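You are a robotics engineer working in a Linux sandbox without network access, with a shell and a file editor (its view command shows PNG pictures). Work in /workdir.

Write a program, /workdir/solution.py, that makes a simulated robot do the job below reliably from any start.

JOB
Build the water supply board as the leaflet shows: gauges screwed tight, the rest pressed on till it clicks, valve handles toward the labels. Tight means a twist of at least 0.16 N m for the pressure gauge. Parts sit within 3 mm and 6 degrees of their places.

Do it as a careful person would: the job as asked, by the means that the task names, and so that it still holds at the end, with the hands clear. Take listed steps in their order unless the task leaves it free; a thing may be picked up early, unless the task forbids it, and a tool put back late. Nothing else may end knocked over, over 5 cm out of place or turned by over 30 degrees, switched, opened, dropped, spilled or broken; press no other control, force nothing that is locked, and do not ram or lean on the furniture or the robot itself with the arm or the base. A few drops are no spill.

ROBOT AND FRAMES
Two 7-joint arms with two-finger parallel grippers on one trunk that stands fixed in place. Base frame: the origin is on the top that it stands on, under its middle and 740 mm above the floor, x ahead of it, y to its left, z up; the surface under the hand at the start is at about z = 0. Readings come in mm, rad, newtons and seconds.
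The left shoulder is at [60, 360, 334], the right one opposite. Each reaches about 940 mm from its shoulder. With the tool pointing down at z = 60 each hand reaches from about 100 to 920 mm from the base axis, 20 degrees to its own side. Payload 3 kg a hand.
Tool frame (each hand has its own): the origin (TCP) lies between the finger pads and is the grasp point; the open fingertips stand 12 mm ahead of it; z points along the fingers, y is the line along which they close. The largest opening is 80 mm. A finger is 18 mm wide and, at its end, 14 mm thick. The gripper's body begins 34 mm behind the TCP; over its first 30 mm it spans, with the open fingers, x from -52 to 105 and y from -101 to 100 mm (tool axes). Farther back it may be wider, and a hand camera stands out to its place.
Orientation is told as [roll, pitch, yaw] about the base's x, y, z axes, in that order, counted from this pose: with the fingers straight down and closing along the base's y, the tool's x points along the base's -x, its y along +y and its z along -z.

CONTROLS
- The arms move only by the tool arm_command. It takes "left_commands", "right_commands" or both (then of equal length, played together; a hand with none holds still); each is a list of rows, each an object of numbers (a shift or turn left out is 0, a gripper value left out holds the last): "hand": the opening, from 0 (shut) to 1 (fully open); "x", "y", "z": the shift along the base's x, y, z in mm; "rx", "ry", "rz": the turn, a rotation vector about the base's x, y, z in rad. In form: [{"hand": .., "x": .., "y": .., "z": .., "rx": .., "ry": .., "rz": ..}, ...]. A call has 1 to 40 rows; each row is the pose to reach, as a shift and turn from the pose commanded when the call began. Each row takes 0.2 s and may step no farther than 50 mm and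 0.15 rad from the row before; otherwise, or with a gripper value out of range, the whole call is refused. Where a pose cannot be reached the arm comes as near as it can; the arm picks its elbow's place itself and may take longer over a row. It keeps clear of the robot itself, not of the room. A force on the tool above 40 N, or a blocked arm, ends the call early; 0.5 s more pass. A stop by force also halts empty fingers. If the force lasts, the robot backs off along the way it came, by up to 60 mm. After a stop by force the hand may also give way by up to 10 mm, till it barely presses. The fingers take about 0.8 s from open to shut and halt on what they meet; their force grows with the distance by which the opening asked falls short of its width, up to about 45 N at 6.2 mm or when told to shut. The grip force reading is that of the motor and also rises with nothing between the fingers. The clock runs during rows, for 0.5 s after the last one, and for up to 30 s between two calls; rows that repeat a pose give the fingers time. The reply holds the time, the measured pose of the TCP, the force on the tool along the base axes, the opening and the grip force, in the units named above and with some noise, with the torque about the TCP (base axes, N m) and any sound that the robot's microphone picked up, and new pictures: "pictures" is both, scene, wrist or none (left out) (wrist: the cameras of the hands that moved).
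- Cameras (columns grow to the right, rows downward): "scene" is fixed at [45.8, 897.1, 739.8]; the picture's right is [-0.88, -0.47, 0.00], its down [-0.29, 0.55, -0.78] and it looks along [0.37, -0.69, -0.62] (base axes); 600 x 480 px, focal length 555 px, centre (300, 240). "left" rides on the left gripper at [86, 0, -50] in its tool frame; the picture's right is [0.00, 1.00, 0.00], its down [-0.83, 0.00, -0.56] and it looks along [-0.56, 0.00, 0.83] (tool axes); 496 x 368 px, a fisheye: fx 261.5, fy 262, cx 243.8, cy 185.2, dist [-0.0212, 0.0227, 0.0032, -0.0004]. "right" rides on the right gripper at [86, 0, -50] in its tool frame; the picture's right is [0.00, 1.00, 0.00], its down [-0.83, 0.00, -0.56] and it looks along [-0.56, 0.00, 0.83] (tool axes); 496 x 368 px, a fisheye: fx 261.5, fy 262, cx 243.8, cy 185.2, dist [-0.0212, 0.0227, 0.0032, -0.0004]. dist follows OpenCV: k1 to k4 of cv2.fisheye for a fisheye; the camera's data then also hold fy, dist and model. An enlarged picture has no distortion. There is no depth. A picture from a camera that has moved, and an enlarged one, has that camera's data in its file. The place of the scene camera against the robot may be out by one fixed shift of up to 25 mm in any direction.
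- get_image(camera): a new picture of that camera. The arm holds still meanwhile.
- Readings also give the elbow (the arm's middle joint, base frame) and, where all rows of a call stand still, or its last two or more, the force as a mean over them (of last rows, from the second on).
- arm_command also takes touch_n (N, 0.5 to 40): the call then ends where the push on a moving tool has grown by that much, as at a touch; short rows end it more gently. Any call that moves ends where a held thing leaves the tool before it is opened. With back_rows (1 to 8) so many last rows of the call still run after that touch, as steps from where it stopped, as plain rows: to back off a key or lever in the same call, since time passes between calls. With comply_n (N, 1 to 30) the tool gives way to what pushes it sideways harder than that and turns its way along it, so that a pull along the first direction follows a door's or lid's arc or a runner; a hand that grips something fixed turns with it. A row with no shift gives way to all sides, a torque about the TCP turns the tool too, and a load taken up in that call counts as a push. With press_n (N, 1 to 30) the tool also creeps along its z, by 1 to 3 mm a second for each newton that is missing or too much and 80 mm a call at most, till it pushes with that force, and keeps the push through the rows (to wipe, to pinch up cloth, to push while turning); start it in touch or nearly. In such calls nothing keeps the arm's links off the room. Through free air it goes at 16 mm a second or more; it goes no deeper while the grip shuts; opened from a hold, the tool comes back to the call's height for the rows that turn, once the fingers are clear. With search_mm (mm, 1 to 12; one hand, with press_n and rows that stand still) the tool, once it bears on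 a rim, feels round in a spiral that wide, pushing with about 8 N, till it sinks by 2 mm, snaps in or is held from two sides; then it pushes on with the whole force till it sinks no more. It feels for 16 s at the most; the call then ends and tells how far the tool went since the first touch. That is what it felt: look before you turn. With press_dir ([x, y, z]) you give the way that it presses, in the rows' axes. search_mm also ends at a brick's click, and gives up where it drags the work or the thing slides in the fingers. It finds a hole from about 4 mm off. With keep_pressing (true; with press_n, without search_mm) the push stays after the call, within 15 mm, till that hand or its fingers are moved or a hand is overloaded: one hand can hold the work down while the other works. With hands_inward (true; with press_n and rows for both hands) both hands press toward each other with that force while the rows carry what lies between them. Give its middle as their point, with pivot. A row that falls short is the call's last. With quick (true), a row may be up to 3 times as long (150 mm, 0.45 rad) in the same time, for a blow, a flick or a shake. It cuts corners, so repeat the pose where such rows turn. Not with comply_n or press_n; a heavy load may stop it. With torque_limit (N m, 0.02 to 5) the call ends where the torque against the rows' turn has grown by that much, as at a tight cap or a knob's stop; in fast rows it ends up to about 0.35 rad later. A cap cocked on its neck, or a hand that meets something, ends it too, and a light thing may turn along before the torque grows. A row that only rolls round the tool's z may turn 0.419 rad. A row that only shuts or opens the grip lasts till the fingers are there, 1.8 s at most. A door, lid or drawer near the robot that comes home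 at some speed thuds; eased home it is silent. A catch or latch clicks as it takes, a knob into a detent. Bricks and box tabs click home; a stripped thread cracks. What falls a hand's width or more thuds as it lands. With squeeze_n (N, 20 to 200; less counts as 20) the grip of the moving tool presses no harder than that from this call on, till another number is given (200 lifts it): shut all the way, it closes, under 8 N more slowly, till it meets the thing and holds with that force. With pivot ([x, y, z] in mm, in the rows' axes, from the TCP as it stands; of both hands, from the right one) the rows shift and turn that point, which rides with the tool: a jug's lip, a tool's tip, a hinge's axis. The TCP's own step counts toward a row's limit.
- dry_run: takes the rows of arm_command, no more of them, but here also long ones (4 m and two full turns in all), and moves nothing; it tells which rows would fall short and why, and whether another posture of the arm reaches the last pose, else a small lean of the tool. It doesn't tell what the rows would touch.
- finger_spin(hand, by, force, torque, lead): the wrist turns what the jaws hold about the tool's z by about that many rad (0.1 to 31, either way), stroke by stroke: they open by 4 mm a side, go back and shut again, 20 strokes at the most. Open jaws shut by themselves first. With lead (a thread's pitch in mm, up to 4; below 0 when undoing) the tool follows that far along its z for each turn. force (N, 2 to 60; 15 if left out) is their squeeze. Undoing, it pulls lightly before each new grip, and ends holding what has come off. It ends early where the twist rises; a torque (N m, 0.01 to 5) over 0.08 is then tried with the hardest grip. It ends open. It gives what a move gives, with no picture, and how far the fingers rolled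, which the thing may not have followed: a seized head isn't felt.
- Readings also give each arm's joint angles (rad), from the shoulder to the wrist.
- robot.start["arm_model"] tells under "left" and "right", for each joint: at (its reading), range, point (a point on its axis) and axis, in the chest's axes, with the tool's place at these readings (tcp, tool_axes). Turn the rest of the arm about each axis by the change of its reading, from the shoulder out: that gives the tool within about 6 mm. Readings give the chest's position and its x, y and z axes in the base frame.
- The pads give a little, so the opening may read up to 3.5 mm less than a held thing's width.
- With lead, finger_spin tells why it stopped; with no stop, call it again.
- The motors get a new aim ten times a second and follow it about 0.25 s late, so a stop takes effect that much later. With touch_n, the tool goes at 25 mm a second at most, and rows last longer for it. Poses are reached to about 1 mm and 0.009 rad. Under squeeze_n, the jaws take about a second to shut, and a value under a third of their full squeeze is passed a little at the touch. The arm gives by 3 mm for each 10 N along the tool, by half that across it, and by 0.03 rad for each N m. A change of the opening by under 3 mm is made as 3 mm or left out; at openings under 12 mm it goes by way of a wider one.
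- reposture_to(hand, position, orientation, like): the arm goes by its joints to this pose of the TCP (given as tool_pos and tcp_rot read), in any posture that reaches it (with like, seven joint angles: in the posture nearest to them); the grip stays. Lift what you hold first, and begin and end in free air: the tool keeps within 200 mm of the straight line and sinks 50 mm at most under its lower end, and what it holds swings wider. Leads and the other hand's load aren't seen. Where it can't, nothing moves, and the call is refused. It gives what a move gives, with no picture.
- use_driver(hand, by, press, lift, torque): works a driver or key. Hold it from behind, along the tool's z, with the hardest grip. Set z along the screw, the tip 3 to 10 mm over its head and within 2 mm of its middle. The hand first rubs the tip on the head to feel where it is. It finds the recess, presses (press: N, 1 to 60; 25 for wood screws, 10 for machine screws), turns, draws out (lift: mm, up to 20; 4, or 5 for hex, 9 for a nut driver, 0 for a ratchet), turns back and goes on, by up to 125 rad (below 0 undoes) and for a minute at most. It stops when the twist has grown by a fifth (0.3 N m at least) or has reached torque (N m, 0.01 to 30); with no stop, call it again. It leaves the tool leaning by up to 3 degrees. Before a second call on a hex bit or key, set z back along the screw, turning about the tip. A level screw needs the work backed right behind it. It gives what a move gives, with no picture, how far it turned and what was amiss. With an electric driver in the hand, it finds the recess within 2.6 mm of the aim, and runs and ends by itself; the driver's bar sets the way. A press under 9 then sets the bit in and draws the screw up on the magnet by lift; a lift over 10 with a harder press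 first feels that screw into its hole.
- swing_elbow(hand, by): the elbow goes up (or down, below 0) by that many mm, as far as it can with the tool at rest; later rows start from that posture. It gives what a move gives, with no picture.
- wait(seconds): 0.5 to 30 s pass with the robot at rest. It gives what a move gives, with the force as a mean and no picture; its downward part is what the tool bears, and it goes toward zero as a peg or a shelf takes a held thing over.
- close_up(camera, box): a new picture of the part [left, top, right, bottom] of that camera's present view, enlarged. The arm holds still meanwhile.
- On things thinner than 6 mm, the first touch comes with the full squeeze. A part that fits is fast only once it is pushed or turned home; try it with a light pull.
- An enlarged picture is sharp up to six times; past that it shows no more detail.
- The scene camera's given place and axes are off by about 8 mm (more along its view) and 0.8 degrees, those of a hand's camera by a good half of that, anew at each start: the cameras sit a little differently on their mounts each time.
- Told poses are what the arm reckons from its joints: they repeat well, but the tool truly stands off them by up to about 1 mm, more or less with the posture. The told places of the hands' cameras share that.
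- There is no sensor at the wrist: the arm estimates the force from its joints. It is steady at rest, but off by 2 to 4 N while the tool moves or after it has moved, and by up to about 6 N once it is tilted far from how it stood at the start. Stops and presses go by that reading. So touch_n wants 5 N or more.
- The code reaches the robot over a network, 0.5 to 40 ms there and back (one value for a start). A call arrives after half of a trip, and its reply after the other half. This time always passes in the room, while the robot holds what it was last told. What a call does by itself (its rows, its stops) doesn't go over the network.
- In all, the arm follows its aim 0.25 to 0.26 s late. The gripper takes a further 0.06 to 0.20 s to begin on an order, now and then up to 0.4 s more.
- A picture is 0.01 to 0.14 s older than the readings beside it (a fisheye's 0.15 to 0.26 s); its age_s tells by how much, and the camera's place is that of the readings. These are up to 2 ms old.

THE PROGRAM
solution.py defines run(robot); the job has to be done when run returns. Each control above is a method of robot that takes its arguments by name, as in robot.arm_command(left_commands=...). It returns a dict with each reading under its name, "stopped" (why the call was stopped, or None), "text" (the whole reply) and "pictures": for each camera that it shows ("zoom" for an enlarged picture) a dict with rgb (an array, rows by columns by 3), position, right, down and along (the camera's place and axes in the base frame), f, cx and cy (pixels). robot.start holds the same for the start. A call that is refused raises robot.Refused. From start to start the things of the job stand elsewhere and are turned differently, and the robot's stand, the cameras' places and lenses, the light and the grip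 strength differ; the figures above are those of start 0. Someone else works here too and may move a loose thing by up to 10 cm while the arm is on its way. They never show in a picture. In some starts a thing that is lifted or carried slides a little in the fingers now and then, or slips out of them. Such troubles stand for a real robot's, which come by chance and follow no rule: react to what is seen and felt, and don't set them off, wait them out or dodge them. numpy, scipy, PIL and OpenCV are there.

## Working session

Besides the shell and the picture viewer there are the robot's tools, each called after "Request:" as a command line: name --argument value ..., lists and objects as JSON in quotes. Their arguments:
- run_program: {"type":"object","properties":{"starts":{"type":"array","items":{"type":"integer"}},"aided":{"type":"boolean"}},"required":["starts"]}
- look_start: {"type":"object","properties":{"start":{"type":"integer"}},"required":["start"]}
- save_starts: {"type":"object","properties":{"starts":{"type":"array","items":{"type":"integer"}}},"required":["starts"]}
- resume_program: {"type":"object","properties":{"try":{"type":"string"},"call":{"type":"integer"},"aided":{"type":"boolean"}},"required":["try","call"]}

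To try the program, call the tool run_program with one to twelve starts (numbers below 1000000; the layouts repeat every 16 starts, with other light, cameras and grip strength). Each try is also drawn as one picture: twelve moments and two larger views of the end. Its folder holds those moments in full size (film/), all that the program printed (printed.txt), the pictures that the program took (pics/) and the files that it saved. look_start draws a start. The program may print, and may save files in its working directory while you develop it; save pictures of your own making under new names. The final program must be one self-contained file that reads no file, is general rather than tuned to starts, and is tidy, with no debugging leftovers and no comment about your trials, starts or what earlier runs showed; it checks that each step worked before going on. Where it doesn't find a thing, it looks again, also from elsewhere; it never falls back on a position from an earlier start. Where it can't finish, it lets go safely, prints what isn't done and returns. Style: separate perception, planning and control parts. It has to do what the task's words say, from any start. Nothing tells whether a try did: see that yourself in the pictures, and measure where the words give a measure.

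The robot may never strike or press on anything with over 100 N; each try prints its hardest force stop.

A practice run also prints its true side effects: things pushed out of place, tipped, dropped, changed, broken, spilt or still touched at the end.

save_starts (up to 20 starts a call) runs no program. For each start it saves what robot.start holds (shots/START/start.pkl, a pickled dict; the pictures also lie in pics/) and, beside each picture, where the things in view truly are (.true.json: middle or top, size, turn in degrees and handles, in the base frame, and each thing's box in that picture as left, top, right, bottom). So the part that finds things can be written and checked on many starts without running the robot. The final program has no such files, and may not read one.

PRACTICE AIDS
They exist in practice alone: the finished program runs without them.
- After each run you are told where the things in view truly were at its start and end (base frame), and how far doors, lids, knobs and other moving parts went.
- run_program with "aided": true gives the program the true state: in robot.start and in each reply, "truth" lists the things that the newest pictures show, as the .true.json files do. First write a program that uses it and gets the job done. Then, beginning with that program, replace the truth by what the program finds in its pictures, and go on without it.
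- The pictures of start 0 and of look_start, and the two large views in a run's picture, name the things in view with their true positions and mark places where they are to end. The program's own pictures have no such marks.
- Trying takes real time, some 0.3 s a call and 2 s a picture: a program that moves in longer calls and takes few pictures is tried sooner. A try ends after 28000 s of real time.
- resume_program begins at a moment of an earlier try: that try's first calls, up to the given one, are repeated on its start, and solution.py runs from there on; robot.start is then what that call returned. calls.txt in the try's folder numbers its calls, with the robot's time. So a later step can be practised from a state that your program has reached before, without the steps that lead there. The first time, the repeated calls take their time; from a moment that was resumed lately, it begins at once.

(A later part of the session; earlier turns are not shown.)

```bash
cd /workdir; cat src/35_perception.py
```

```text
# ======================================================================================================
# Perception: finding the board and the parts
# ======================================================================================================

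WOOD = np.array([0.19, 0.0, -0.26])
BARE_WOOD = np.stack(np.meshgrid(np.linspace(-30, -5, 12), np.linspace(-160, 160, 60), [BOARD_TOP]), -1)[:, :, 0]


def match(body, turns, plan, evidence, palette, heights=(0.0,)):
    """Tries a body in each orientation all over the plan.

    evidence holds, for each view, its eye and a picture on the plan that speaks for (above zero) or against
    each colour of the palette. heights are those tried for the body's lowest point.
    Returns (score, pose) for each orientation, best first; the score is an area.
    """
    corners = body.corners()
    middle = (corners.min(0) + corners.max(0)) / 2
    count = int(1.35 * np.linalg.norm(corners - middle, axis=1).max() / plan.step) + 2
    padded = [cv2.copyMakeBorder(e, *[count] * 4, cv2.BORDER_CONSTANT) for _, e in evidence]
    lookups, found = {}, []
    for orientation in turns:
        rest = round((carry(orientation, middle)[2] - carry(orientation, corners)[:, 2].min()) / 2) * 2
        centred = orientation @ pose(-middle)
        placed = body.moved(pose(plan.centre) @ centred)
        maps = [cv2.matchTemplate(picture, plan.draw(placed, eye, palette, count).astype(np.float32), cv2.TM_CCORR)
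                for (eye, _), picture in zip(evidence, padded)]
        best = (-np.inf, None)
        for height in heights:
            z = rest + height
            if z not in lookups:
                places = plan.points * (1, 1, 0) + z * UP
                lookups[z] = places, [(plan.cell(places, eye) + plan.count).astype(np.float32) for eye, _ in evidence]
            places, cells = lookups[z]
            total = sum(cv2.remap(m, c, None, cv2.INTER_LINEAR) for m, c in zip(maps, cells))
            _, score, _, (column, row) = cv2.minMaxLoc(total)
            score *= plan.step ** 2 / len(maps) * (1 - 0.001 * height)
            if score > best[0]:
                best = (score, pose(places[row, column]) @ centred)
        found.append(best)
    return sorted(found, key=lambda entry: -entry[0])


def find_board(view):
    """The rough pose of the board from its wood and its coloured labels, or None."""
    plan = Plan((330, 0, BOARD_TOP), 420, 4)
    seen, palette = plan.colours(view), ('wood', 'red', 'blue')
    evidence = np.stack([seen['wood'] - 0.5, 6 * seen['red'], 6 * seen['blue'] + seen['paper']], -1)
    evidence = (evidence * view.shows(plan.points)[..., None]).astype(np.float32)
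    turns = [turn(UP, yaw) for yaw in np.arange(-60, 61, 2) * DEG]
    score, T = match(BOARD_BASE + BOARD_LABELS, turns, plan, [(view.eye, evidence)], palette)[0]
    return shift(z=-T[2, 3]) @ T if score > 20000 else None


def calibrate(board, views):
    """Finds the board's pose and each camera's true pose and colour cast from views of the labels.

    The finger pads, which must be open in the views, tie each camera to its hand.

    Returns the pose and how well each view agrees with it.
    """
    cameras = list({id(view.calibration): view.calibration for view in views}.values())
    for camera in cameras:
        wood = [np.log(view.sample(carry(board, BARE_WOOD), 1.0) + 6.0).reshape(-1, 3)
                for view in views if view.calibration is camera]
        logs = np.concatenate(wood)
        camera.cast = np.median(logs - logs[:, 1:2], axis=0) - WOOD

    def placed(x):
        for camera, offset in zip(cameras, x[4:].reshape(-1, 6)):
            camera.offset = offset.copy()
        for view in views + bare:
            view.update()
        return board @ pose(x[:3]) @ turn(UP, x[3])

    def misfit(x):
        motion = placed(x) @ back
        return np.concatenate([e.misfit(motion) for e in labels] + [e.misfit(np.eye(4)) for e in pads])

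    bare = [view.uncovered() for view in views]
    spread = np.array([20, 20, 0.3, 0.1] + [5, 5, 10, 0.01, 0.01, 0.01] * len(cameras))
    x = np.r_[np.zeros(4), np.concatenate([camera.offset for camera in cameras])]
    for span in (16, 13, 9, 6, 4, 3, 2, 1.5, 1.5):
        back = inverse(placed(x))
        found = [find_edges(BOARD_LABELS.moved(placed(x)), BOARD_BASE.moved(placed(x)), view, span, 4)
                 for view in views]
        labels = [e for e in found if e]
        pads = [find_edges(OPEN_PADS.moved(view.tool), NOTHING, view, min(span, 3), 1.5) for view in bare if span < 5]
        pads = [e for e in pads if e]
        x = solve(misfit, *edge_weights(labels + pads, span), x, spread)
    board = placed(x)
    return board, [agreement(e, board @ back) if e else 0.0 for e in found]


PART_COLOURS = ('brass', 'bore', 'copper', 'red', 'blue', 'black', 'white', 'wood')
DOUBT = 0.4


class Patch:
    """What some views show of a square of the bench, less what the known things account for."""

    def __init__(self, centre, half, step, views, known):
        self.plan, self.eyes = Plan(centre, half, step), [view.eye for view in views]
        self.evidence = []
        for view in views:
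            open_to_view = view.shows(self.plan.points)
            if open_to_view.any():
                open_to_view[open_to_view] = ~view.hides(self.plan.points[open_to_view])
            self.evidence.append({colour: (likeness - np.float32(DOUBT)) * open_to_view
                                  for colour, likeness in self.plan.colours(view).items() if colour in PART_COLOURS})
        self.discount(known)

    def merge(self):
        """Lays the views together, as if all were seen from straight above."""
        stacks = {colour: np.array([evidence[colour] for evidence in self.evidence]) for colour in PART_COLOURS}
        self.evidence = [{colour: (stack.sum(0) / (stack != 0).sum(0).clip(1, None)).astype(np.float32)
                          for colour, stack in stacks.items()}]
        self.eyes = [self.plan.centre + 1e5 * UP]
        return self

    def masks(self, body):
        for eye, evidence in zip(self.eyes, self.evidence):
            yield cv2.dilate(self.plan.draw(body, eye, ('any',)), np.ones((3, 3), np.uint8)) > 0, evidence

    def discount(self, body):
        near = body.near(self.plan.centre, 1.5 * self.plan.count * self.plan.step + 40)
        for mask, evidence in self.masks(Body(s for s in near.solids if s.colour != 'wood')):
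            for picture in evidence.values():
                picture[mask] = 0

    def forget(self, body, colours):
        for mask, evidence in self.masks(body):
            for colour in colours:
                evidence[colour][mask] = -DOUBT

    def amount(self, colour):
        """The largest area of a colour that any view shows."""
        return max((evidence[colour] > 0).sum() for evidence in self.evidence) * self.plan.step ** 2

    def search(self, kind, turns):
        """The best score and pose for a kind of part in each of these orientations, best first."""
        pictures = [(eye, np.stack([evidence[c] * weight for c, weight in kind.colours.items()], -1))
                    for eye, evidence in zip(self.eyes, self.evidence)]
        return match(kind.body, turns, self.plan, pictures, tuple(kind.colours), (0, 5, 10, 16))

    def confirms(self, part):
        """Whether a part's colours show where they should: one of them plainly, and all but white, which may lie
        in the shade, a little."""
        palette = tuple(part.kind.colours)
        counts, sums = np.full(len(palette), 1e-3), np.zeros(len(palette))
        for eye, evidence in zip(self.eyes, self.evidence):
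            pictures = np.stack([evidence[colour] for colour in palette], -1)
            masks = self.plan.draw(part.body, eye, palette) * (pictures != 0)
            counts += masks.sum((0, 1))
            sums += (masks * (pictures + DOUBT)).sum((0, 1))
        shares = {colour: total / count for colour, total, count in zip(palette, sums, counts)
                  if count * self.plan.step ** 2 > 100 * len(self.eyes)}
        part.dbg = {k: round(v, 2) for k, v in shares.items()}
        return (max(shares.get('brass', 0), shares.get('white', 0)) > 0.5
                and all(share > 0.22 for colour, share in shares.items() if colour not in ('white', 'copper')))


def settle(part, known):
    """Sets a part down on the bench or the wood under it; one that is round is turned to have its x on top."""
    corners = part.body.corners()
    gaps = corners[:, 2].copy()
    for solid in known.solids:
        if solid.colour == 'wood':
            over = (np.abs(carry(inverse(solid.frame), corners)) < solid.half - 3)[:, :2].all(1)
            gaps[over] = np.minimum(gaps, corners[:, 2] - solid.corners[:, 2].max())[over]
    if abs(gaps.min()) < 7:
        part.pose = shift(z=-gaps.min()) @ part.pose
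    if part.kind.is_round:
        part.pose = part.pose @ turn(UP, heading(part.pose[2]))
    return part


def refine(part, views, known):
    """Finds how a part rests near where it is thought to be. Returns None if the views don't bear it out."""
    kind = part.kind
    patch = Patch(part.centre, 1.2 * kind.radius + 10, max(1.2, kind.radius / 60), views, known)
    near = known.near(part.centre, kind.radius + 30)
    ranked = patch.search(kind, [pose(axes=part.pose[:3, :3]) @ lean for lean in kind.leans] or kind.rests)
    if ranked[0][0] <= 0:
        return None
    fits = [fit_pose(kind.body, T, views, near, (6, 6, 3, 0.001, 0.001, 0.3))
            for score, T in ranked[:6] if score > 0.6 * ranked[0][0]]
    score, T = ranked[0]
    for _ in range(6):
        better = patch.search(kind, [pose(axes=T[:3, :3]) @ turn(axis, side * 6 / kind.radius)
                                     for axis in np.eye(3)[:2 if kind.is_round else 3] for side in (1, -1)])[0]
        if better[0] < 1.01 * score:
            break
        score, T = better
    starts = [T, max(fits, key=lambda fit: fit[1])[0]]
    leaning = [fit_pose(kind.body, start, views, near, (6, 6, 4, 0.2, 0.2, 0.2)) for start in starts]
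    part = Part(kind, *max(fits + [(T, agreed - 0.06) for T, agreed in leaning], key=lambda fit: fit[1]))
    ok = patch.confirms(part)
    if DEBUG: print('     refine', kind.name, part.centre.round(), round(tilt_of(part.pose)), round(part.certainty, 2), part.dbg, ok)
    return settle(part, near) if part.certainty > 0.3 and ok else None


DEBUG = False


def clear_views(body, views, count=3):
    """The few views that together show a body best."""
    points = body.centres
    merits = np.array([(view.shows(points) & ~view.hides(points)) * unit(view.eye - points)[:, 2] ** 3
                       / view.grain(points.mean(0)) for view in views])
    sights = unit(np.array([view.eye for view in views]) - points.mean(0))
    need, chosen = np.ones(len(points)), []
    while len(chosen) < count and (merits @ need).max() > 0:
        best = np.argmax(merits @ need)
        need[merits[best] > 0] /= 3
        merits[sights @ sights[best] > np.cos(12 * DEG)] /= 10
        merits[best] = 0
        chosen.append(views[best])
    return chosen


def find_parts(patch, views, known, kinds):
    """The parts of these kinds that a patch shows."""
    found = []
    for kind in kinds:
        last = np.inf
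        for _ in range(6):
            if any(patch.amount(colour) < 50 for colour in kind.colours if colour in ROW_X):
                break
            score, T = patch.search(kind, kind.rests)[0]
            if DEBUG: print('   rough', kind.name, round(score), carry(T, kind.middle).round(), round(tilt_of(T)))
            if score < kind.least_score or np.isclose(score, last):
                break
            rough, last = Part(kind, T), score
            best = clear_views(rough.body, views, 5 if kind in HEADERS.values() else 3)
            part = refine(rough, best, known) if best else None
            if part:
                known += part.body
                found.append(part)
            elif kind is not STOP:
                patch.forget(rough.body, set(kind.colours) - {'brass'})
                continue
            patch.discount((part or rough).body)
    return found


def find_pegboard(patch, views, known):
    """The pose of the pegboard, from its wood, or None."""
    seen = patch.evidence[0]
    evidence = (np.maximum(seen['wood'], seen['brass'] / 2) * (known.distance(patch.plan.points) > 3))[..., None]
    turns = [turn(UP, yaw) for yaw in np.arange(-90, 90, 4) * DEG]
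    score, T = match(PEGBOARD_PLATE, turns, patch.plan, [(patch.eyes[0], evidence)], ('wood',))[0]
    if score < 8000:
        return None
    return fit_pose(PEGBOARD_PLATE, shift(z=-T[2, 3]) @ T, clear_views(PEGBOARD.moved(T), views, 5), known,
                    (10, 10, 0.01, 1e-4, 1e-4, 0.1), (10, 6, 4, 3))[0]


def fit_held(part, tool, views, others):
    """The pose of a held part, which lies centred between the pads, and how well the views agree."""
    closing = tool[:3, 1]
    axes = np.roll(axes_from(closing, part.pose[:3, 2] + 0.01 * tool[:3, 2]), -1, axis=1)
    spin = 0.001 if part.kind.is_round else 0.2
    fits = [fit_pose(part.kind.body, part.pose, views, others, (4, 1.5, 5, 0.002, swing, spin), spans, axes)
            for swing, spans in ((0.002, (7, 5, 3, 2, 1.2)), (0.2, (12, 8, 5, 3, 2, 1.2)))]
    return fits[1] if fits[1][1] > fits[0][1] + 0.05 else fits[0]


class Tile:
    """A square of the bench and the enlarged pictures taken of it."""

    def __init__(self, centre, half, furniture):
        self.centre, self.half, self.views = centre, half, []
        points = Plan(centre, half - 10, (half - 10) / 2.999).points.reshape(-1, 3)
        self.points = points[furniture.distance(points) > 12]
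        self.times_seen = np.zeros(len(self.points))

    def holds(self, point, border=0):
        return np.abs(point - self.centre)[:2].max() < self.half + border

    def unseen(self):
        return self.points[self.times_seen < 2]

    def is_seen(self):
        return len(self.unseen()) <= 2

    def gains_by(self, view):
        """Whether an enlargement of this view would add much."""
        sight, points = view.eye - self.centre, self.unseen()
        if self.is_seen() or unit(sight)[2] < np.sin(52 * DEG) or not view.shows(self.centre, 70):
            return False
        return (all(angle_between(sight, other.eye - self.centre) > 22 * DEG for other in self.views)
                and np.mean(view.shows(points) & ~view.hides(points)) > 0.8)

    def add(self, view):
        self.views.append(view)
        self.times_seen += view.shows(self.points) & ~view.hides(self.points)

    def parts(self, views, known, kinds):
        """The parts of these kinds that lie in the square. The views, which may be others', serve to pose them."""
        patch = Patch(self.centre, self.half + 45, 2.5, self.views[:4], known)
        return [part for part in find_parts(patch, views, known, kinds) if self.holds(part.centre, 10)]
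```

```bash
cd /workdir; cat src/40_planning.py
```

```text
# ======================================================================================================
# Planning
# ======================================================================================================

class Bench:
    """What is known of the workplace."""

    def __init__(self, board):
        self.board = board
        self.pegboard = NOTHING
        self.loose = []
        self.fitted = {}

    def seat(self, place):
        return self.board @ shift(ROW_X[place.row], 0, CLIP_FLOOR) @ place.seat

    def missing(self, kind):
        """How many parts of a kind are still needed and not yet found."""
        needed = sum(place.kind is kind and place not in self.fitted for place in PLACES)
        return max(0, needed - sum(part.kind is kind for part in self.loose))

    def furniture(self):
        return (LEAFLET + NEXT_BENCH).moved(self.board)

    def things(self, but=()):
        """All that lies on the bench."""
        parts = [part for part in [*self.fitted.values(), *self.loose] if part not in but]
        return sum((part.body for part in parts), (BOARD_BASE + BOARD_LABELS).moved(self.board) + self.pegboard)

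    def obstacles(self, but=()):
        return self.things(but) + self.furniture() + BENCH_TOP.moved(self.board)

    def lane(self):
        """Where things are carried: so that one that slips doesn't fall far, nor off the bench."""
        return Body([block('', *zip(BENCH_LOW + 50, BENCH_HIGH - 50), (0, 300))]).moved(self.board)

    def finished(self):
        """The parts as they will stand on the finished board."""
        return sum((place.kind.body.moved(self.seat(place)) for place in PLACES), NOTHING)

    def grid(self, pitch, border):
        """Points spread over the bench top."""
        xs, ys = (np.linspace(low + border, high - border, int(round((high - low - 2 * border) / pitch)) + 1)
                  for low, high in zip(BENCH_LOW, BENCH_HIGH))
        return carry(self.board, np.array([(x, y, 0) for y in ys for x in xs]))


JOINT_WEIGHT = np.array([1.2, 1.2, 0.8, 0.8, 0.5, 0.5, 0.3])
HOME = np.array([0.0, -0.45, 0.0, 2.2, 0.0, 1.35, 0.0])
PARKED = np.array([0.45, -0.3, -1.3, 1.9, 0.0, 1.44, 0.0])
ROOM_LOW, ROOM_HIGH = np.array([-330, -880, 0]), np.array([950, 880, 1150])
MARGIN = 12


def joint_distance(a, b):
    return np.linalg.norm((a - b) * JOINT_WEIGHT, axis=-1)


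def strain(joints):
    """How awkward a posture is: joints near their ends, or the elbow and the forearm twisted."""
    to_end = np.minimum(joints - JOINT_LOW, JOINT_HIGH - joints)
    return (0.15 / (to_end + 0.02)).sum(-1) + 0.25 * joints[..., 2] ** 2 + 0.1 * joints[..., 4] ** 2


@dataclass
class Way:
    """Poses for the tool to go straight through, and the posture in which the arm starts on them."""
    poses: list
    posture: np.ndarray
    cost: float


class Space:
    """The room of one arm while the other rests.

    In transit all of the arm stays above the floor height, and its load within the lane.
    """

    def __init__(self, hand, obstacles, other_joints=PARKED, lane=NOTHING, floor=68):
        self.hand, self.lane, self.floor = hand, lane, floor
        self.tall = Body(s for s in (obstacles + MAST + FEET[OTHER[hand]]).solids if s.corners[:, 2].max() > floor)
        self.other = ball_centres(OTHER[hand], other_joints)
        self.load = np.zeros((0, 3))

    def beside(self, other_joints):
        space = copy.copy(self)
        space.other = ball_centres(OTHER[self.hand], other_joints)
        return space

    def carrying(self, kind, grasp):
        space = copy.copy(self)
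        space.load = carry(inverse(grasp.local), kind.samples)
        return space

    def room(self, joints, with_hand=True):
        """For each posture, the least distance from the arm to anything."""
        centres = np.concatenate([ball_centres(self.hand, joints), carry(tool_pose(self.hand, joints), self.load)], 1)
        radii, links = np.r_[BALL_RADII, [10] * len(self.load)], np.r_[BALL_LINKS, [8] * len(self.load)]
        chosen = links < (9 if with_hand else 8)
        centres, radii, links = centres[:, chosen], radii[chosen], links[chosen]
        gaps = np.minimum(self.tall.distance(centres, 120), (ROOM_HIGH - centres).min(-1))
        gaps = np.minimum(gaps, (centres - ROOM_LOW).min(-1))
        gaps[:, links > 2] = np.minimum(gaps, centres[..., 2] - self.floor + MARGIN)[:, links > 2]
        gaps[:, links > 4] = np.minimum(gaps[:, links > 4], FEET[self.hand].distance(centres[:, links > 4], 120))
        for mine, theirs, their_radii in ((links >= 7, centres[:, links <= 3], radii[links <= 3]),
                                          (links > 2, self.other[None], BALL_RADII)):
            apart = np.linalg.norm(centres[:, mine, None] - theirs[:, None], axis=-1) - their_radii
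            gaps[:, mine] = np.minimum(gaps[:, mine], apart.min(-1))
        return (gaps - radii).min(1)

    def stray(self, joints):
        """For each posture, how far the load is outside its lane."""
        if not len(self.load):
            return np.zeros(len(joints))
        return self.lane.distance(carry(tool_pose(self.hand, joints), self.load.mean(0)), 500).clip(0, None)

    def reach(self, poses, near, with_hand=True):
        """The best way for the tool to go straight through the poses, or None."""
        options = postures(self.hand, poses[0])
        if len(options):
            options = options[self.room(options, with_hand) > MARGIN]
        if not len(options):
            return None
        latest, cost = options, strain(options) + joint_distance(options, near)
        for T in poses[1:]:
            further = postures(self.hand, T, 144)
            if not len(further):
                return None
            steps = joint_distance(latest[:, None], further)
            latest = further[steps.argmin(1)]
            blocked = (steps.min(1) > 0.8) | (self.room(latest, with_hand=False) < MARGIN)
            cost = cost + strain(latest) / len(poses) + 100 * blocked
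        return Way(poses, options[cost.argmin()], cost.min()) if cost.min() < 12 else None

    def route(self, start, goal, chance, direct=True):
        """Postures to pass through, the goal last, or None."""
        ends = np.array([start, goal])
        tight, leeway = self.room(ends) - 2, self.stray(ends).max() + 15

        def free(a, b):
            steps = np.linspace(a, b, int(joint_distance(a, b) / 0.03) + 3)
            margin = (tight + 40 * joint_distance(steps[:, None], ends)).min(1).clip(None, MARGIN)
            return (self.room(steps) > margin).all() and self.stray(steps).max() < leeway

        if direct and free(start, goal):
            return [goal]
        for scatter in (0.15, 0.3, 0.45, 0.6):
            along, homeward = chance.uniform(-0.3, 1.3, (250, 1)).clip(0, 1), chance.uniform(0, 1, (250, 1))
            vias = start + along * (goal - start)
            vias += homeward * (HOME - vias) * (0.5, 1, 1, 1, 1, 1, 0) + chance.normal(0, scatter, vias.shape)
            vias = vias.clip(JOINT_LOW + 0.15, JOINT_HIGH - 0.15)
            nodes = np.concatenate([ends, vias[(self.room(vias) > 3 * MARGIN) & (self.stray(vias) < leeway)][:45]])
            way = shortest_way(nodes, free)
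            if way:
                return way
            leeway += 60
        return None


def shortest_way(nodes, free):
    """The nodes that lead from the first to the second, in steps that are free; or None."""
    lengths = joint_distance(nodes[:, None], nodes) + 0.2
    lengths[0, 1] = lengths[1, 0] = 0
    checked = set()
    for _ in range(150):
        before = dijkstra(lengths, indices=0, return_predecessors=True)[1]
        if before[1] < 0:
            break
        way = [1]
        while way[0]:
            way.insert(0, before[way[0]])
        for a, b in zip(way, way[1:]):
            if (a, b) not in checked and not free(nodes[a], nodes[b]):
                lengths[a, b] = lengths[b, a] = 0
                break
            checked.add((a, b))
        else:
            return list(nodes[way[1:]])
    return None


def plan_look(space, near, points, distance, blockers, earlier=(), azimuths=range(0, 360, 30), elevations=(56, 72)):
    """A posture from which the hand's camera sees the points, from another side than the earlier eyes did."""
    target, options = points.mean(0), []
    for azimuth, elevation in itertools.product(azimuths, elevations):
        level = carry(turn(UP, azimuth * DEG), EX)
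        outward = level * np.cos(elevation * DEG) + UP * np.sin(elevation * DEG)
        eye = target + distance * outward
        if eye[0] < 70:
            continue
        apart = min([angle_between(outward, other - target) for other in earlier], default=np.pi)
        fault = 12 * blockers.blocks(eye, points).mean() + 8 * ramp(apart, 55 * DEG, 10 * DEG)
        for roll in (0, 50, -50):
            camera = pose(eye, axes_from(-outward, np.cross(level, UP))) @ turn(UP, roll * DEG)
            options.append((fault + abs(roll) / 100, camera @ inverse(CAMERA_MOUNT)))
    best = (np.inf, None)
    for fault, T in sorted(options, key=lambda option: option[0]):
        way = space.reach([T], near) if fault + 1 < best[0] else None
        if way and fault + way.cost < best[0]:
            best = (fault + way.cost, way.posture)
    return best[1]


@dataclass(eq=False)
class Grasp:
    """The tool's pose in a part's frame, and the width that the fingers find there.

    The fingers come down turned by the skew, and turn the part straight as they shut.
    """
    local: np.ndarray
    width: float
    upright: bool = False
    merit: float = 0.0
    spare: float = 12.0
    skew: float = 0.0

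    @property
    def opening(self):
        return self.width + self.spare + 24 * abs(self.skew)

    def tool(self, part):
        T = part.pose @ self.local
        return pose(T[:3, 3], turn(UP, self.skew)[:3, :3] @ T[:3, :3]) if self.skew else T


@lru_cache(maxsize=None)
def hand_skin(opening):
    """Points on the fingers, and on the rest of the hand."""
    solids = hand_body(opening).solids
    return Body(solids[:4]).skin(6), Body(solids[4:]).skin(14)


def hand_room(poses, opening, obstacles):
    """For each tool pose, the least distance to the obstacles from the fingers and from the rest of the hand."""
    return np.array([obstacles.distance(carry(poses, points), 20).min(-1) for points in hand_skin(round(opening))])


def upright_grasps(kind):
    """The grasps from above by which a part can be fitted. Those are best that show the camera a valve's handle."""
    point, width = kind.upright
    yaws = (0, 180) if kind in HEADERS.values() else range(-165, 181, 15)
    return [Grasp(pose(point) @ turn(UP, (yaw + 180) * DEG) @ FINGERS_DOWN, width, True,
                  10.0 - (0 if kind.is_round else abs(yaw) / 90)) for yaw in yaws]


def side_grasps(part):
    """All other grasps that come down on a part steeply enough."""
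    up = part.pose[2, :3]
    angles = np.arange(0, 360, 7.5) * DEG
    rays = np.stack([np.cos(angles), np.sin(angles), 0 * angles], 1)
    across = [(np.cross(UP, ray), ray * np.sin(lean) + UP * np.cos(lean))
              for ray in rays[::2] for lean in angles[:25:2]]
    along = [(UP, ray) for ray in rays]
    grasps = []
    for holds, ways, base in ((part.kind.grips, across, 0.0), (part.kind.pinches, along, -3.0)):
        ways = [(closing, outward) for closing, outward in ways
                if outward @ up > np.cos(50 * DEG) and abs(closing @ up) < np.sin(33 * DEG)]
        for (rank, (point, width)), (closing, outward), flip, rise in itertools.product(
                enumerate(holds), ways, (1, -1), (3.5, 7, 10)):
            local = pose(point + rise * outward, axes_from(-outward, flip * np.cross(outward, closing)))
            merit = base - 0.25 * rank - 0.035 * rise ** 2 - 3 * angle_between(outward, up) - 4 * abs(closing @ up)
            grasps.append(Grasp(local, width, merit=merit))
    return grasps


def above(T, height=45):
    """The pose from which the tool comes down to another: as straight above it as the pads allow."""
    closing = T[:3, 1]
    return pose(height * unit(UP - closing[2] * closing)) @ T


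def free_grasps(part, obstacles, skews):
    """The grasps of a resting part for which the hand has room, best first."""
    grasps = [g for g in upright_grasps(part.kind) if (part.pose @ g.local)[2, 2] < -np.cos(50 * DEG)]
    grasps = [replace(grasp, skew=skew) for grasp in grasps + side_grasps(part) for skew in skews]
    obstacles, body, found = obstacles.near(part.centre, 330), part.body, []
    for width in {grasp.width for grasp in grasps}:
        group = [grasp for grasp in grasps if grasp.width == width]
        poses = np.array([grasp.tool(part) for grasp in group])
        rest = obstacles.distance(carry(poses, hand_skin(0)[1]), 13).min(1)
        group, poses, rest = list(itertools.compress(group, rest > 3)), poses[rest > 3], rest[rest > 3]
        for spare in (12, 7) if group else ():
            points = hand_skin(round(replace(group[0], spare=spare).opening))[0]
            fingers = obstacles.distance(carry(poses, points), 4).min(1)
            merits = 1.2 * np.minimum(fingers, 3.3) + 0.4 * np.minimum(rest, 12) + 0.25 * spare
            found += [replace(group[k], merit=group[k].merit + merits[k], spare=spare)
                      for k in np.flatnonzero(fingers > 0.8)]
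    obstacles += body
    for grasp in sorted(found, key=lambda grasp: -grasp.merit):
        T = grasp.tool(part)
        if (hand_room(T, grasp.opening + 6 - grasp.spare, body) > (1, 3)).all():
            if hand_room(np.array([above(T, height) for height in (12, 26, 45)]), grasp.opening, obstacles).min() > 0.8:
                yield grasp


def taking_grasps(grasps, held, margin=2.0):
    """Those of the grasps by which the other hand can take over a part so held, best first.

    Fingers that close across the giver's are best: between them the two pairs of pads set the part straight.
    """
    if not grasps:
        return []
    poses = inverse(held.local) @ np.array([grasp.local for grasp in grasps])
    giver = hand_body(held.width) + Body(hand_body(held.width + 12).solids[:4])
    fingers, rest = np.min([hand_room(shift(z=-away) @ poses @ shift(z=-back), opening, giver)
                            for opening, back, away in ((grasps[0].width, 0, 0), (grasps[0].width, 0, -20),
                                                        (grasps[0].opening, 0, 0), (grasps[0].opening, 20, 0))], 0)
    merits = (np.minimum(fingers, 4) + 0.2 * np.minimum(rest, 15) - 5 * np.abs(poses[:, 1, 1])
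              + [grasp.merit for grasp in grasps])
    return [grasps[k] for k in np.argsort(-merits, kind='stable') if fingers[k] > margin and rest[k] > 3 * margin]


ENTRIES = [65 * UP, 40 * UP] + [carry(turn(UP, bearing * DEG), offset) for offset in ((90, 0, 65), (170, 0, 45))
                                for bearing in range(0, 360, 45)] + [15 * UP]


def plan_way_down(space, T, opening, obstacles, near=HOME):
    """A clear way down to a tool pose, from where the arm can swing with the space's load; or None."""
    over = above(T)
    if not space.reach([over, T], near, with_hand=False):
        return None
    for offset in ENTRIES:
        line = np.array([pose(share * offset) @ over for share in np.linspace(1, 0.15, 7)])
        way = space.reach([line[0], over, T], near)
        if way and min(hand_room(line, opening, obstacles).min(), obstacles.distance(carry(line, space.load)).min()) > 3:
            return way
    return None


def plan_seatings(bench, space, grasp, place, near=HOME):
    """Ways to bring a held part down on its place."""
    obstacles, space = bench.obstacles() + TRUNK, space.carrying(place.kind, grasp)
    for yaw in range(0, 360, 30) if place.kind.is_round else (0,):
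        T = bench.seat(place) @ turn(UP, yaw * DEG) @ grasp.local
        way = hand_room(T, grasp.opening, obstacles).min() > 1.5 and plan_way_down(space, T, grasp.opening, obstacles, near)
        if way:
            yield way


def seating_grasps(bench, place):
    """For each hand, the upright grasps with which it can reach a place."""
    grasps, found = upright_grasps(place.kind), {}
    for hand in HANDS:
        space = Space(hand, bench.obstacles())
        if place.kind.is_round:
            found[hand] = grasps if any(plan_seatings(bench, space, grasps[0], place)) else []
        else:
            found[hand] = [grasp for grasp in grasps if any(plan_seatings(bench, space, grasp, place))]
    return found


@dataclass
class Pick:
    hand: str
    part: Part
    grasp: Grasp
    way: Way

    def resembles(self, other):
        move, rotation = difference(self.way.poses[-1], other.way.poses[-1])
        return self.hand == other.hand and np.linalg.norm(move) < 12 and np.linalg.norm(rotation) < 20 * DEG


def plan_picks(part, obstacles, finals=None):
    """Ways to pick up a part, best first.

    With finals, the grasps by which each hand can fit it, only those that are one of them or lead to one.
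    """
    def serves(hand, grasp):
        if finals is None:
            return True
        if grasp.upright:
            return any(np.allclose(grasp.local, final.local) for final in finals[hand])
        alike = (hand, *grasp.local[2].round(1), np.linalg.norm(grasp.local[:2, 3]).round(1))
        if alike not in passable:
            passable[alike] = part.kind in FITTINGS and bool(taking_grasps(finals[OTHER[hand]], grasp))
        return passable[alike]

    spaces, obstacles, passable = {hand: Space(hand, obstacles) for hand in HANDS}, obstacles + TRUNK, {}
    is_lying = part.kind in FITTINGS and abs(part.pose[2, 2]) < 0.5
    for skews in ([0], [-18 * DEG, 18 * DEG], [-35 * DEG, 35 * DEG])[:3 if is_lying else 1]:
        useful = (grasp for grasp in free_grasps(part, obstacles, skews) if any(serves(h, grasp) for h in HANDS))
        for grasp in itertools.islice(useful, 150):
            ways = {hand: plan_way_down(spaces[hand].carrying(part.kind, grasp), grasp.tool(part), grasp.opening,
                                        obstacles) for hand in HANDS if serves(hand, grasp)}
            for hand in sorted(filter(ways.get, ways), key=lambda hand: ways[hand].cost):
                yield Pick(hand, part, grasp, ways[hand])


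def nearer_hand(point):
    return 'left' if point[1] > 0 else 'right'


def gets_shut_in(bench, part):
    """Whether a loose fitting would be in the way of the finished board, or out of reach beside it."""
    finished = bench.finished()
    gap = finished.distance(carry(part.pose, part.kind.samples), 200).min()
    if part.kind not in FITTINGS or gap > 150:
        return False
    return gap < 10 or not any(plan_picks(part, bench.obstacles(bench.loose) + finished))


@dataclass
class Meeting:
    giving: Way
    taking: Way
    grasp: Grasp


STAND_OFF = shift(z=-70)


def plan_meetings(bench, giver, held, finals, near):
    """Ways for the hands to meet over the bench, so that the other takes a part upright; best first."""
    taker, obstacles = OTHER[giver], bench.obstacles()
    spots = bench.grid(90, 130)
    over_board = BOARD_BASE.moved(bench.board).distance(spots) < 40
    faults = np.abs(spots - (380, 0, 0)) @ (1 / 250, 1 / 300, 0) + 1.2 * over_board
    faults += 10 * ((bench.furniture() + TRUNK).distance(spots, 150) < 130)
    options = []
    for (rank, grasp), k, yaw, tip, height in itertools.product(
            enumerate(taking_grasps(finals, held)[:4]), np.argsort(faults)[:8],
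            (0, 30, -30, 60, -60), (0, 25, -25), (175, 260)):
        fault = faults[k] + 0.6 * rank + abs(yaw) / 90 + abs(tip) / 60 + height / 120
        options.append((fault, grasp, pose(spots[k] + height * UP) @ turn(UP, yaw * DEG) @ turn(EX, tip * DEG)))
    options.sort(key=lambda option: option[0])
    spaces = {hand: Space(hand, obstacles) for hand in HANDS}
    for batch in range(0, len(options), 60):
        found = []
        for fault, grasp, spot in options[batch:batch + 60]:
            a, b = held.local[:3, 2], grasp.local[:3, 2]
            between = pose(grasp.local[:3, 3], axes_from(a + b + 0.01 * held.local[:3, 0], a - b))
            T = spot @ pose(axes=axes_from(-UP, -SIDE[giver] * EY)) @ inverse(between)
            giving = spaces[giver].reach([T @ held.local, T @ held.local @ STAND_OFF], near)
            taking = giving and spaces[taker].beside(giving.posture).reach(
                [T @ grasp.local @ STAND_OFF, T @ grasp.local], HOME)
            if taking:
                found.append((fault + giving.cost + taking.cost, Meeting(giving, taking, grasp)))
        yield from (meeting for _, meeting in sorted(found, key=lambda entry: entry[0])[:3])


def resting_attitude(kind, grasp):
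    """The orientation in which a part can be put down that leaves the tool the most upright."""
    outward = -grasp.local[:3, 2]
    rests = kind.rests
    if kind.is_round:
        rests = [rest @ turn(UP, heading(rest[2]) - heading(outward)) for rest in rests]
    return max(rests, key=lambda rest: rest[2, :3] @ outward)


def plan_put_downs(bench, space, kind, grasp, start, finals):
    """Ways to lay a held part on a free spot of the bench: those first from where it can go to its place."""
    spots, obstacles = bench.grid(45, 70), bench.obstacles() + TRUNK
    around = bench.things() + bench.finished() + bench.furniture() + TRUNK
    room = np.minimum(around.distance(spots + 12 * UP, 200) - 0.6 * kind.radius, 85)
    cramped = np.maximum(0, 170 - (bench.furniture() + TRUNK).distance(spots + 12 * UP, 200))
    space, rest = space.carrying(kind, grasp), resting_attitude(kind, grasp) @ pose(-kind.middle)
    rest = shift(z=-carry(rest, kind.body.corners())[:, 2].min()) @ rest
    spare = []
    for spot in spots[np.argsort(np.linalg.norm(spots - start, axis=1) / 25 + cramped / 2 - room)[:60]]:
        ways = []
        for yaw in range(0, 360, 30):
            T = pose(spot) @ turn(UP, yaw * DEG) @ rest
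            tool = T @ grasp.local
            if around.distance(carry(T, kind.samples)).min() > 15 and hand_room(tool, grasp.opening, obstacles)[1] > 5:
                ways.append(plan_way_down(space, tool, grasp.opening, obstacles))
        for way in sorted(filter(None, ways), key=lambda way: way.cost)[:2]:
            laid = Part(kind, way.poses[-1] @ inverse(grasp.local))
            if any(plan_picks(laid, bench.obstacles() + bench.finished(), finals)):
                yield way
            else:
                spare.append(way)
    yield from spare
```

```bash
cd /workdir; cat src/50_control.py
```

```text
# ======================================================================================================
# Control
# ======================================================================================================

class Setback(Exception):
    """A step didn't go as planned. where is the spot that needs another look, if there is one."""

    def __init__(self, message, where=None):
        super().__init__(message)
        self.where = where


class Refusal(Setback):
    """The robot refused a call."""


class Rig:
    """The robot, its latest readings, and the number of clicks that it has heard."""

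    def __init__(self, robot):
        self.robot, self.readings, self.clicks, self.arms = robot, dict(robot.start), 0, {}
        self.arms = {hand: Arm(self, hand) for hand in HANDS}

    def call(self, control, **arguments):
        try:
            reply = getattr(self.robot, control)(**arguments)
        except self.robot.Refused as refusal:
            raise Refusal(f'{control} was refused: {refusal}') from refusal
        self.readings.update(reply)
        self.clicks += any(sound in str(reply.get('heard')) for sound in ('snap', 'click'))
        for arm in self.arms.values():
            arm.check_hold()
        return reply

    def body(self):
        return sum((arm_body(arm.hand, arm.joints) + hand_body(arm.opening).moved(arm.pose)
                    for arm in self.arms.values()), TRUNK)


class Arm:
    """One arm with its hand and camera, and the kind of part that it holds, by which grasp."""

    def __init__(self, rig, hand):
        self.rig, self.hand = rig, hand
        self.load, self.grasp = None, None
        self.trail, self.way = [], None
        self.calibration, self.chance = Calibration(), np.random.default_rng(0)
        self.lens = View(rig.call('get_image', camera=hand)['pictures'][hand], np.eye(4), self.calibration)

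    def reading(self, name):
        return np.array(self.rig.readings[f'{self.hand}_{name}'], float)

    @property
    def pose(self):
        axes = Rotation.from_euler('xyz', self.reading('tcp_rot')).as_matrix()
        return pose(self.reading('tool_pos'), axes) @ FINGERS_DOWN

    @property
    def joints(self):
        return self.reading('joint angles')

    @property
    def opening(self):
        return float(self.reading('grip_width'))

    @property
    def part(self):
        return Part(self.load, self.pose @ inverse(self.grasp.local))

    def picture(self, scenery=NOTHING):
        reply = self.rig.call('get_image', camera=self.hand)
        return View(reply['pictures'][self.hand], self.pose, self.calibration, self.rig.body() + scenery)

    def sight(self, scenery=NOTHING):
        """The camera as it now stands, without a new picture."""
        self.lens.tool, self.lens.cover = self.pose, self.rig.body() + scenery
        self.lens.update()
        return self.lens

    def close_up(self, centre, half, scenery=NOTHING):
        """A picture of all within half of a point, enlarged unless that fills the view."""
        middle = self.sight().project(centre).clip(20, self.lens.size - 20)
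        radius = self.lens.focal[0] * np.arctan(half / np.linalg.norm(centre - self.lens.eye))
        if radius > 175:
            return self.picture(scenery)
        box = np.r_[(middle - radius).clip(0, None), np.minimum(middle + radius, self.lens.size)]
        reply = self.rig.call('close_up', camera=self.hand, box=[int(round(edge)) for edge in box])
        return View(reply['pictures']['zoom'], self.pose, self.calibration, self.rig.body() + scenery)

    def check_hold(self):
        if self.load and self.opening < 3:
            lost, self.load = self.part, None
            raise Setback(f'the {lost.kind.name} slipped out of the {self.hand} hand', lost.centre)

    def command(self, rows, **options):
        return self.rig.call('arm_command', **{f'{self.hand}_commands': rows}, **options)

    def rows(self, path, step):
        """Rows that lead the tool straight through the poses, at most step apart."""
        start, rows = self.pose, []
        for a, b in zip([start, *path], path):
            move, rotation = difference(a, b)
            count = int(max(np.linalg.norm(move) / step, np.linalg.norm(rotation) / 0.1)) + 1
            for share in np.arange(1, count + 1) / count:
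                T = pose(share * move + a[:3, 3]) @ turn(rotation, share) @ pose(axes=a[:3, :3])
                values = np.concatenate(difference(start, T)).tolist()
                rows.append(dict(zip(('x', 'y', 'z', 'rx', 'ry', 'rz'), values)))
        return rows

    def can_follow(self, path):
        reply = self.rig.call('dry_run', **{f'{self.hand}_commands': self.rows(path, 30)})
        return not any('fall short' in key for key in reply)

    def short_of(self, T):
        return np.linalg.norm(T[:3, 3] - self.pose[:3, 3])

    def move(self, *path, step=20):
        """Goes straight through the poses in free air."""
        for _ in range(3):
            rows = self.rows(path, step)
            if self.command(rows + rows[-1:])['stopped']:
                break
            if self.short_of(path[-1]) < 1.5:
                return
            path = path[-1:]
        if self.short_of(path[-1]) > 8:
            raise Setback(f'the {self.hand} hand was held up')

    def feel(self, T, force=8):
        """Goes slowly toward a pose, till it touches something. Returns how far it stopped short."""
        self.command(self.rows([T], max(2.5, self.short_of(T) / 36)), touch_n=force)
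        return self.short_of(T)

    def leave(self):
        """Goes back up the way by which it came down."""
        if self.way:
            entry, over, _ = self.way.poses
            lifted = above(self.pose, max(0.0, over[2, 3] - self.pose[2, 3]))
            self.move(lifted, pose(entry[:3, 3], lifted[:3, :3]))
            self.way = None

    def travel(self, space, goal):
        """Goes by its joints to a posture. Returns whether it got there."""
        for attempt in range(4):
            route = space.route(self.joints, goal, self.chance, direct=attempt == 0)
            if route is None:
                return False
            for posture in route:
                self.trail.append(self.joints)
                if not self.swing(posture):
                    break
            else:
                return True
        return False

    def step_back(self):
        """Retraces its last swing. Returns whether there was one."""
        return bool(self.trail) and self.swing(self.trail.pop())

    def swing(self, goal):
        start = self.joints
        count = int(np.abs(goal - start).max() / 0.8) + 1
        for posture in np.linspace(start, goal, count + 1)[1:]:
            T = tool_pose(self.hand, posture)
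            angles = Rotation.from_matrix((T @ FINGERS_DOWN)[:3, :3]).as_euler('xyz')
            try:
                reply = self.rig.call('reposture_to', hand=self.hand, position=T[:3, 3].tolist(),
                                      orientation=angles.tolist(), like=posture.tolist())
            except Refusal:
                return False
            if reply['stopped'] and self.short_of(T) > 10:
                raise Setback(f'the {self.hand} arm was stopped: {reply["stopped"]}')
        return True

    def open(self, opening):
        self.load = None
        if abs(opening - self.opening) > 1.5:
            self.command([{'hand': min(opening / 80, 1.0)}])

    def shut(self):
        """Shuts the fingers with their whole force."""
        self.command([{'hand': 0.0}] * 2)

    def take(self, kind, grasp, T):
        """Feels its way to a tool pose, and grips the part that should be there."""
        if self.feel(T) > 2.5:
            raise Setback(f'the {self.hand} hand touched something on its way to the {kind.name}', T[:3, 3])
        self.shut()
        if abs(self.opening - grasp.width) > 3.5:
            found = self.opening
            self.open(grasp.opening)
            raise Setback(f'the {self.hand} hand shut to {found:.0f} mm on the {kind.name}', T[:3, 3])
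        self.load, self.grasp = kind, replace(grasp, skew=0.0, spare=12.0)

    def press(self, force, seconds, **options):
        """Presses straight down."""
        self.command([{'z': 0.0}] * int(seconds / 0.2), press_n=force, press_dir=[0, 0, -1], **options)

    def shove(self, depth):
        """Adds a short push to a press, for what takes more than a steady press may give."""
        self.command([{'z': -depth}, {'z': -depth}, {'z': 3.0}])

    def ease(self):
        """Takes the push off what the tool bears on."""
        for _ in range(3):
            push = self.reading('force')[2]
            if push < 6:
                return
            self.command([{'z': 0.3 * (push - 2)}])

    def screw(self, torque):
        """Screws in what stands between the fingers. Returns whether its twist rose to the torque."""
        self.load = None
        for _ in range(4):
            reply = self.rig.call('finger_spin', hand=self.hand, by=12.0, force=20, torque=torque, lead=GAUGE_PITCH)
            if 'rose to the torque' in reply['text']:
                return True
        return False
```

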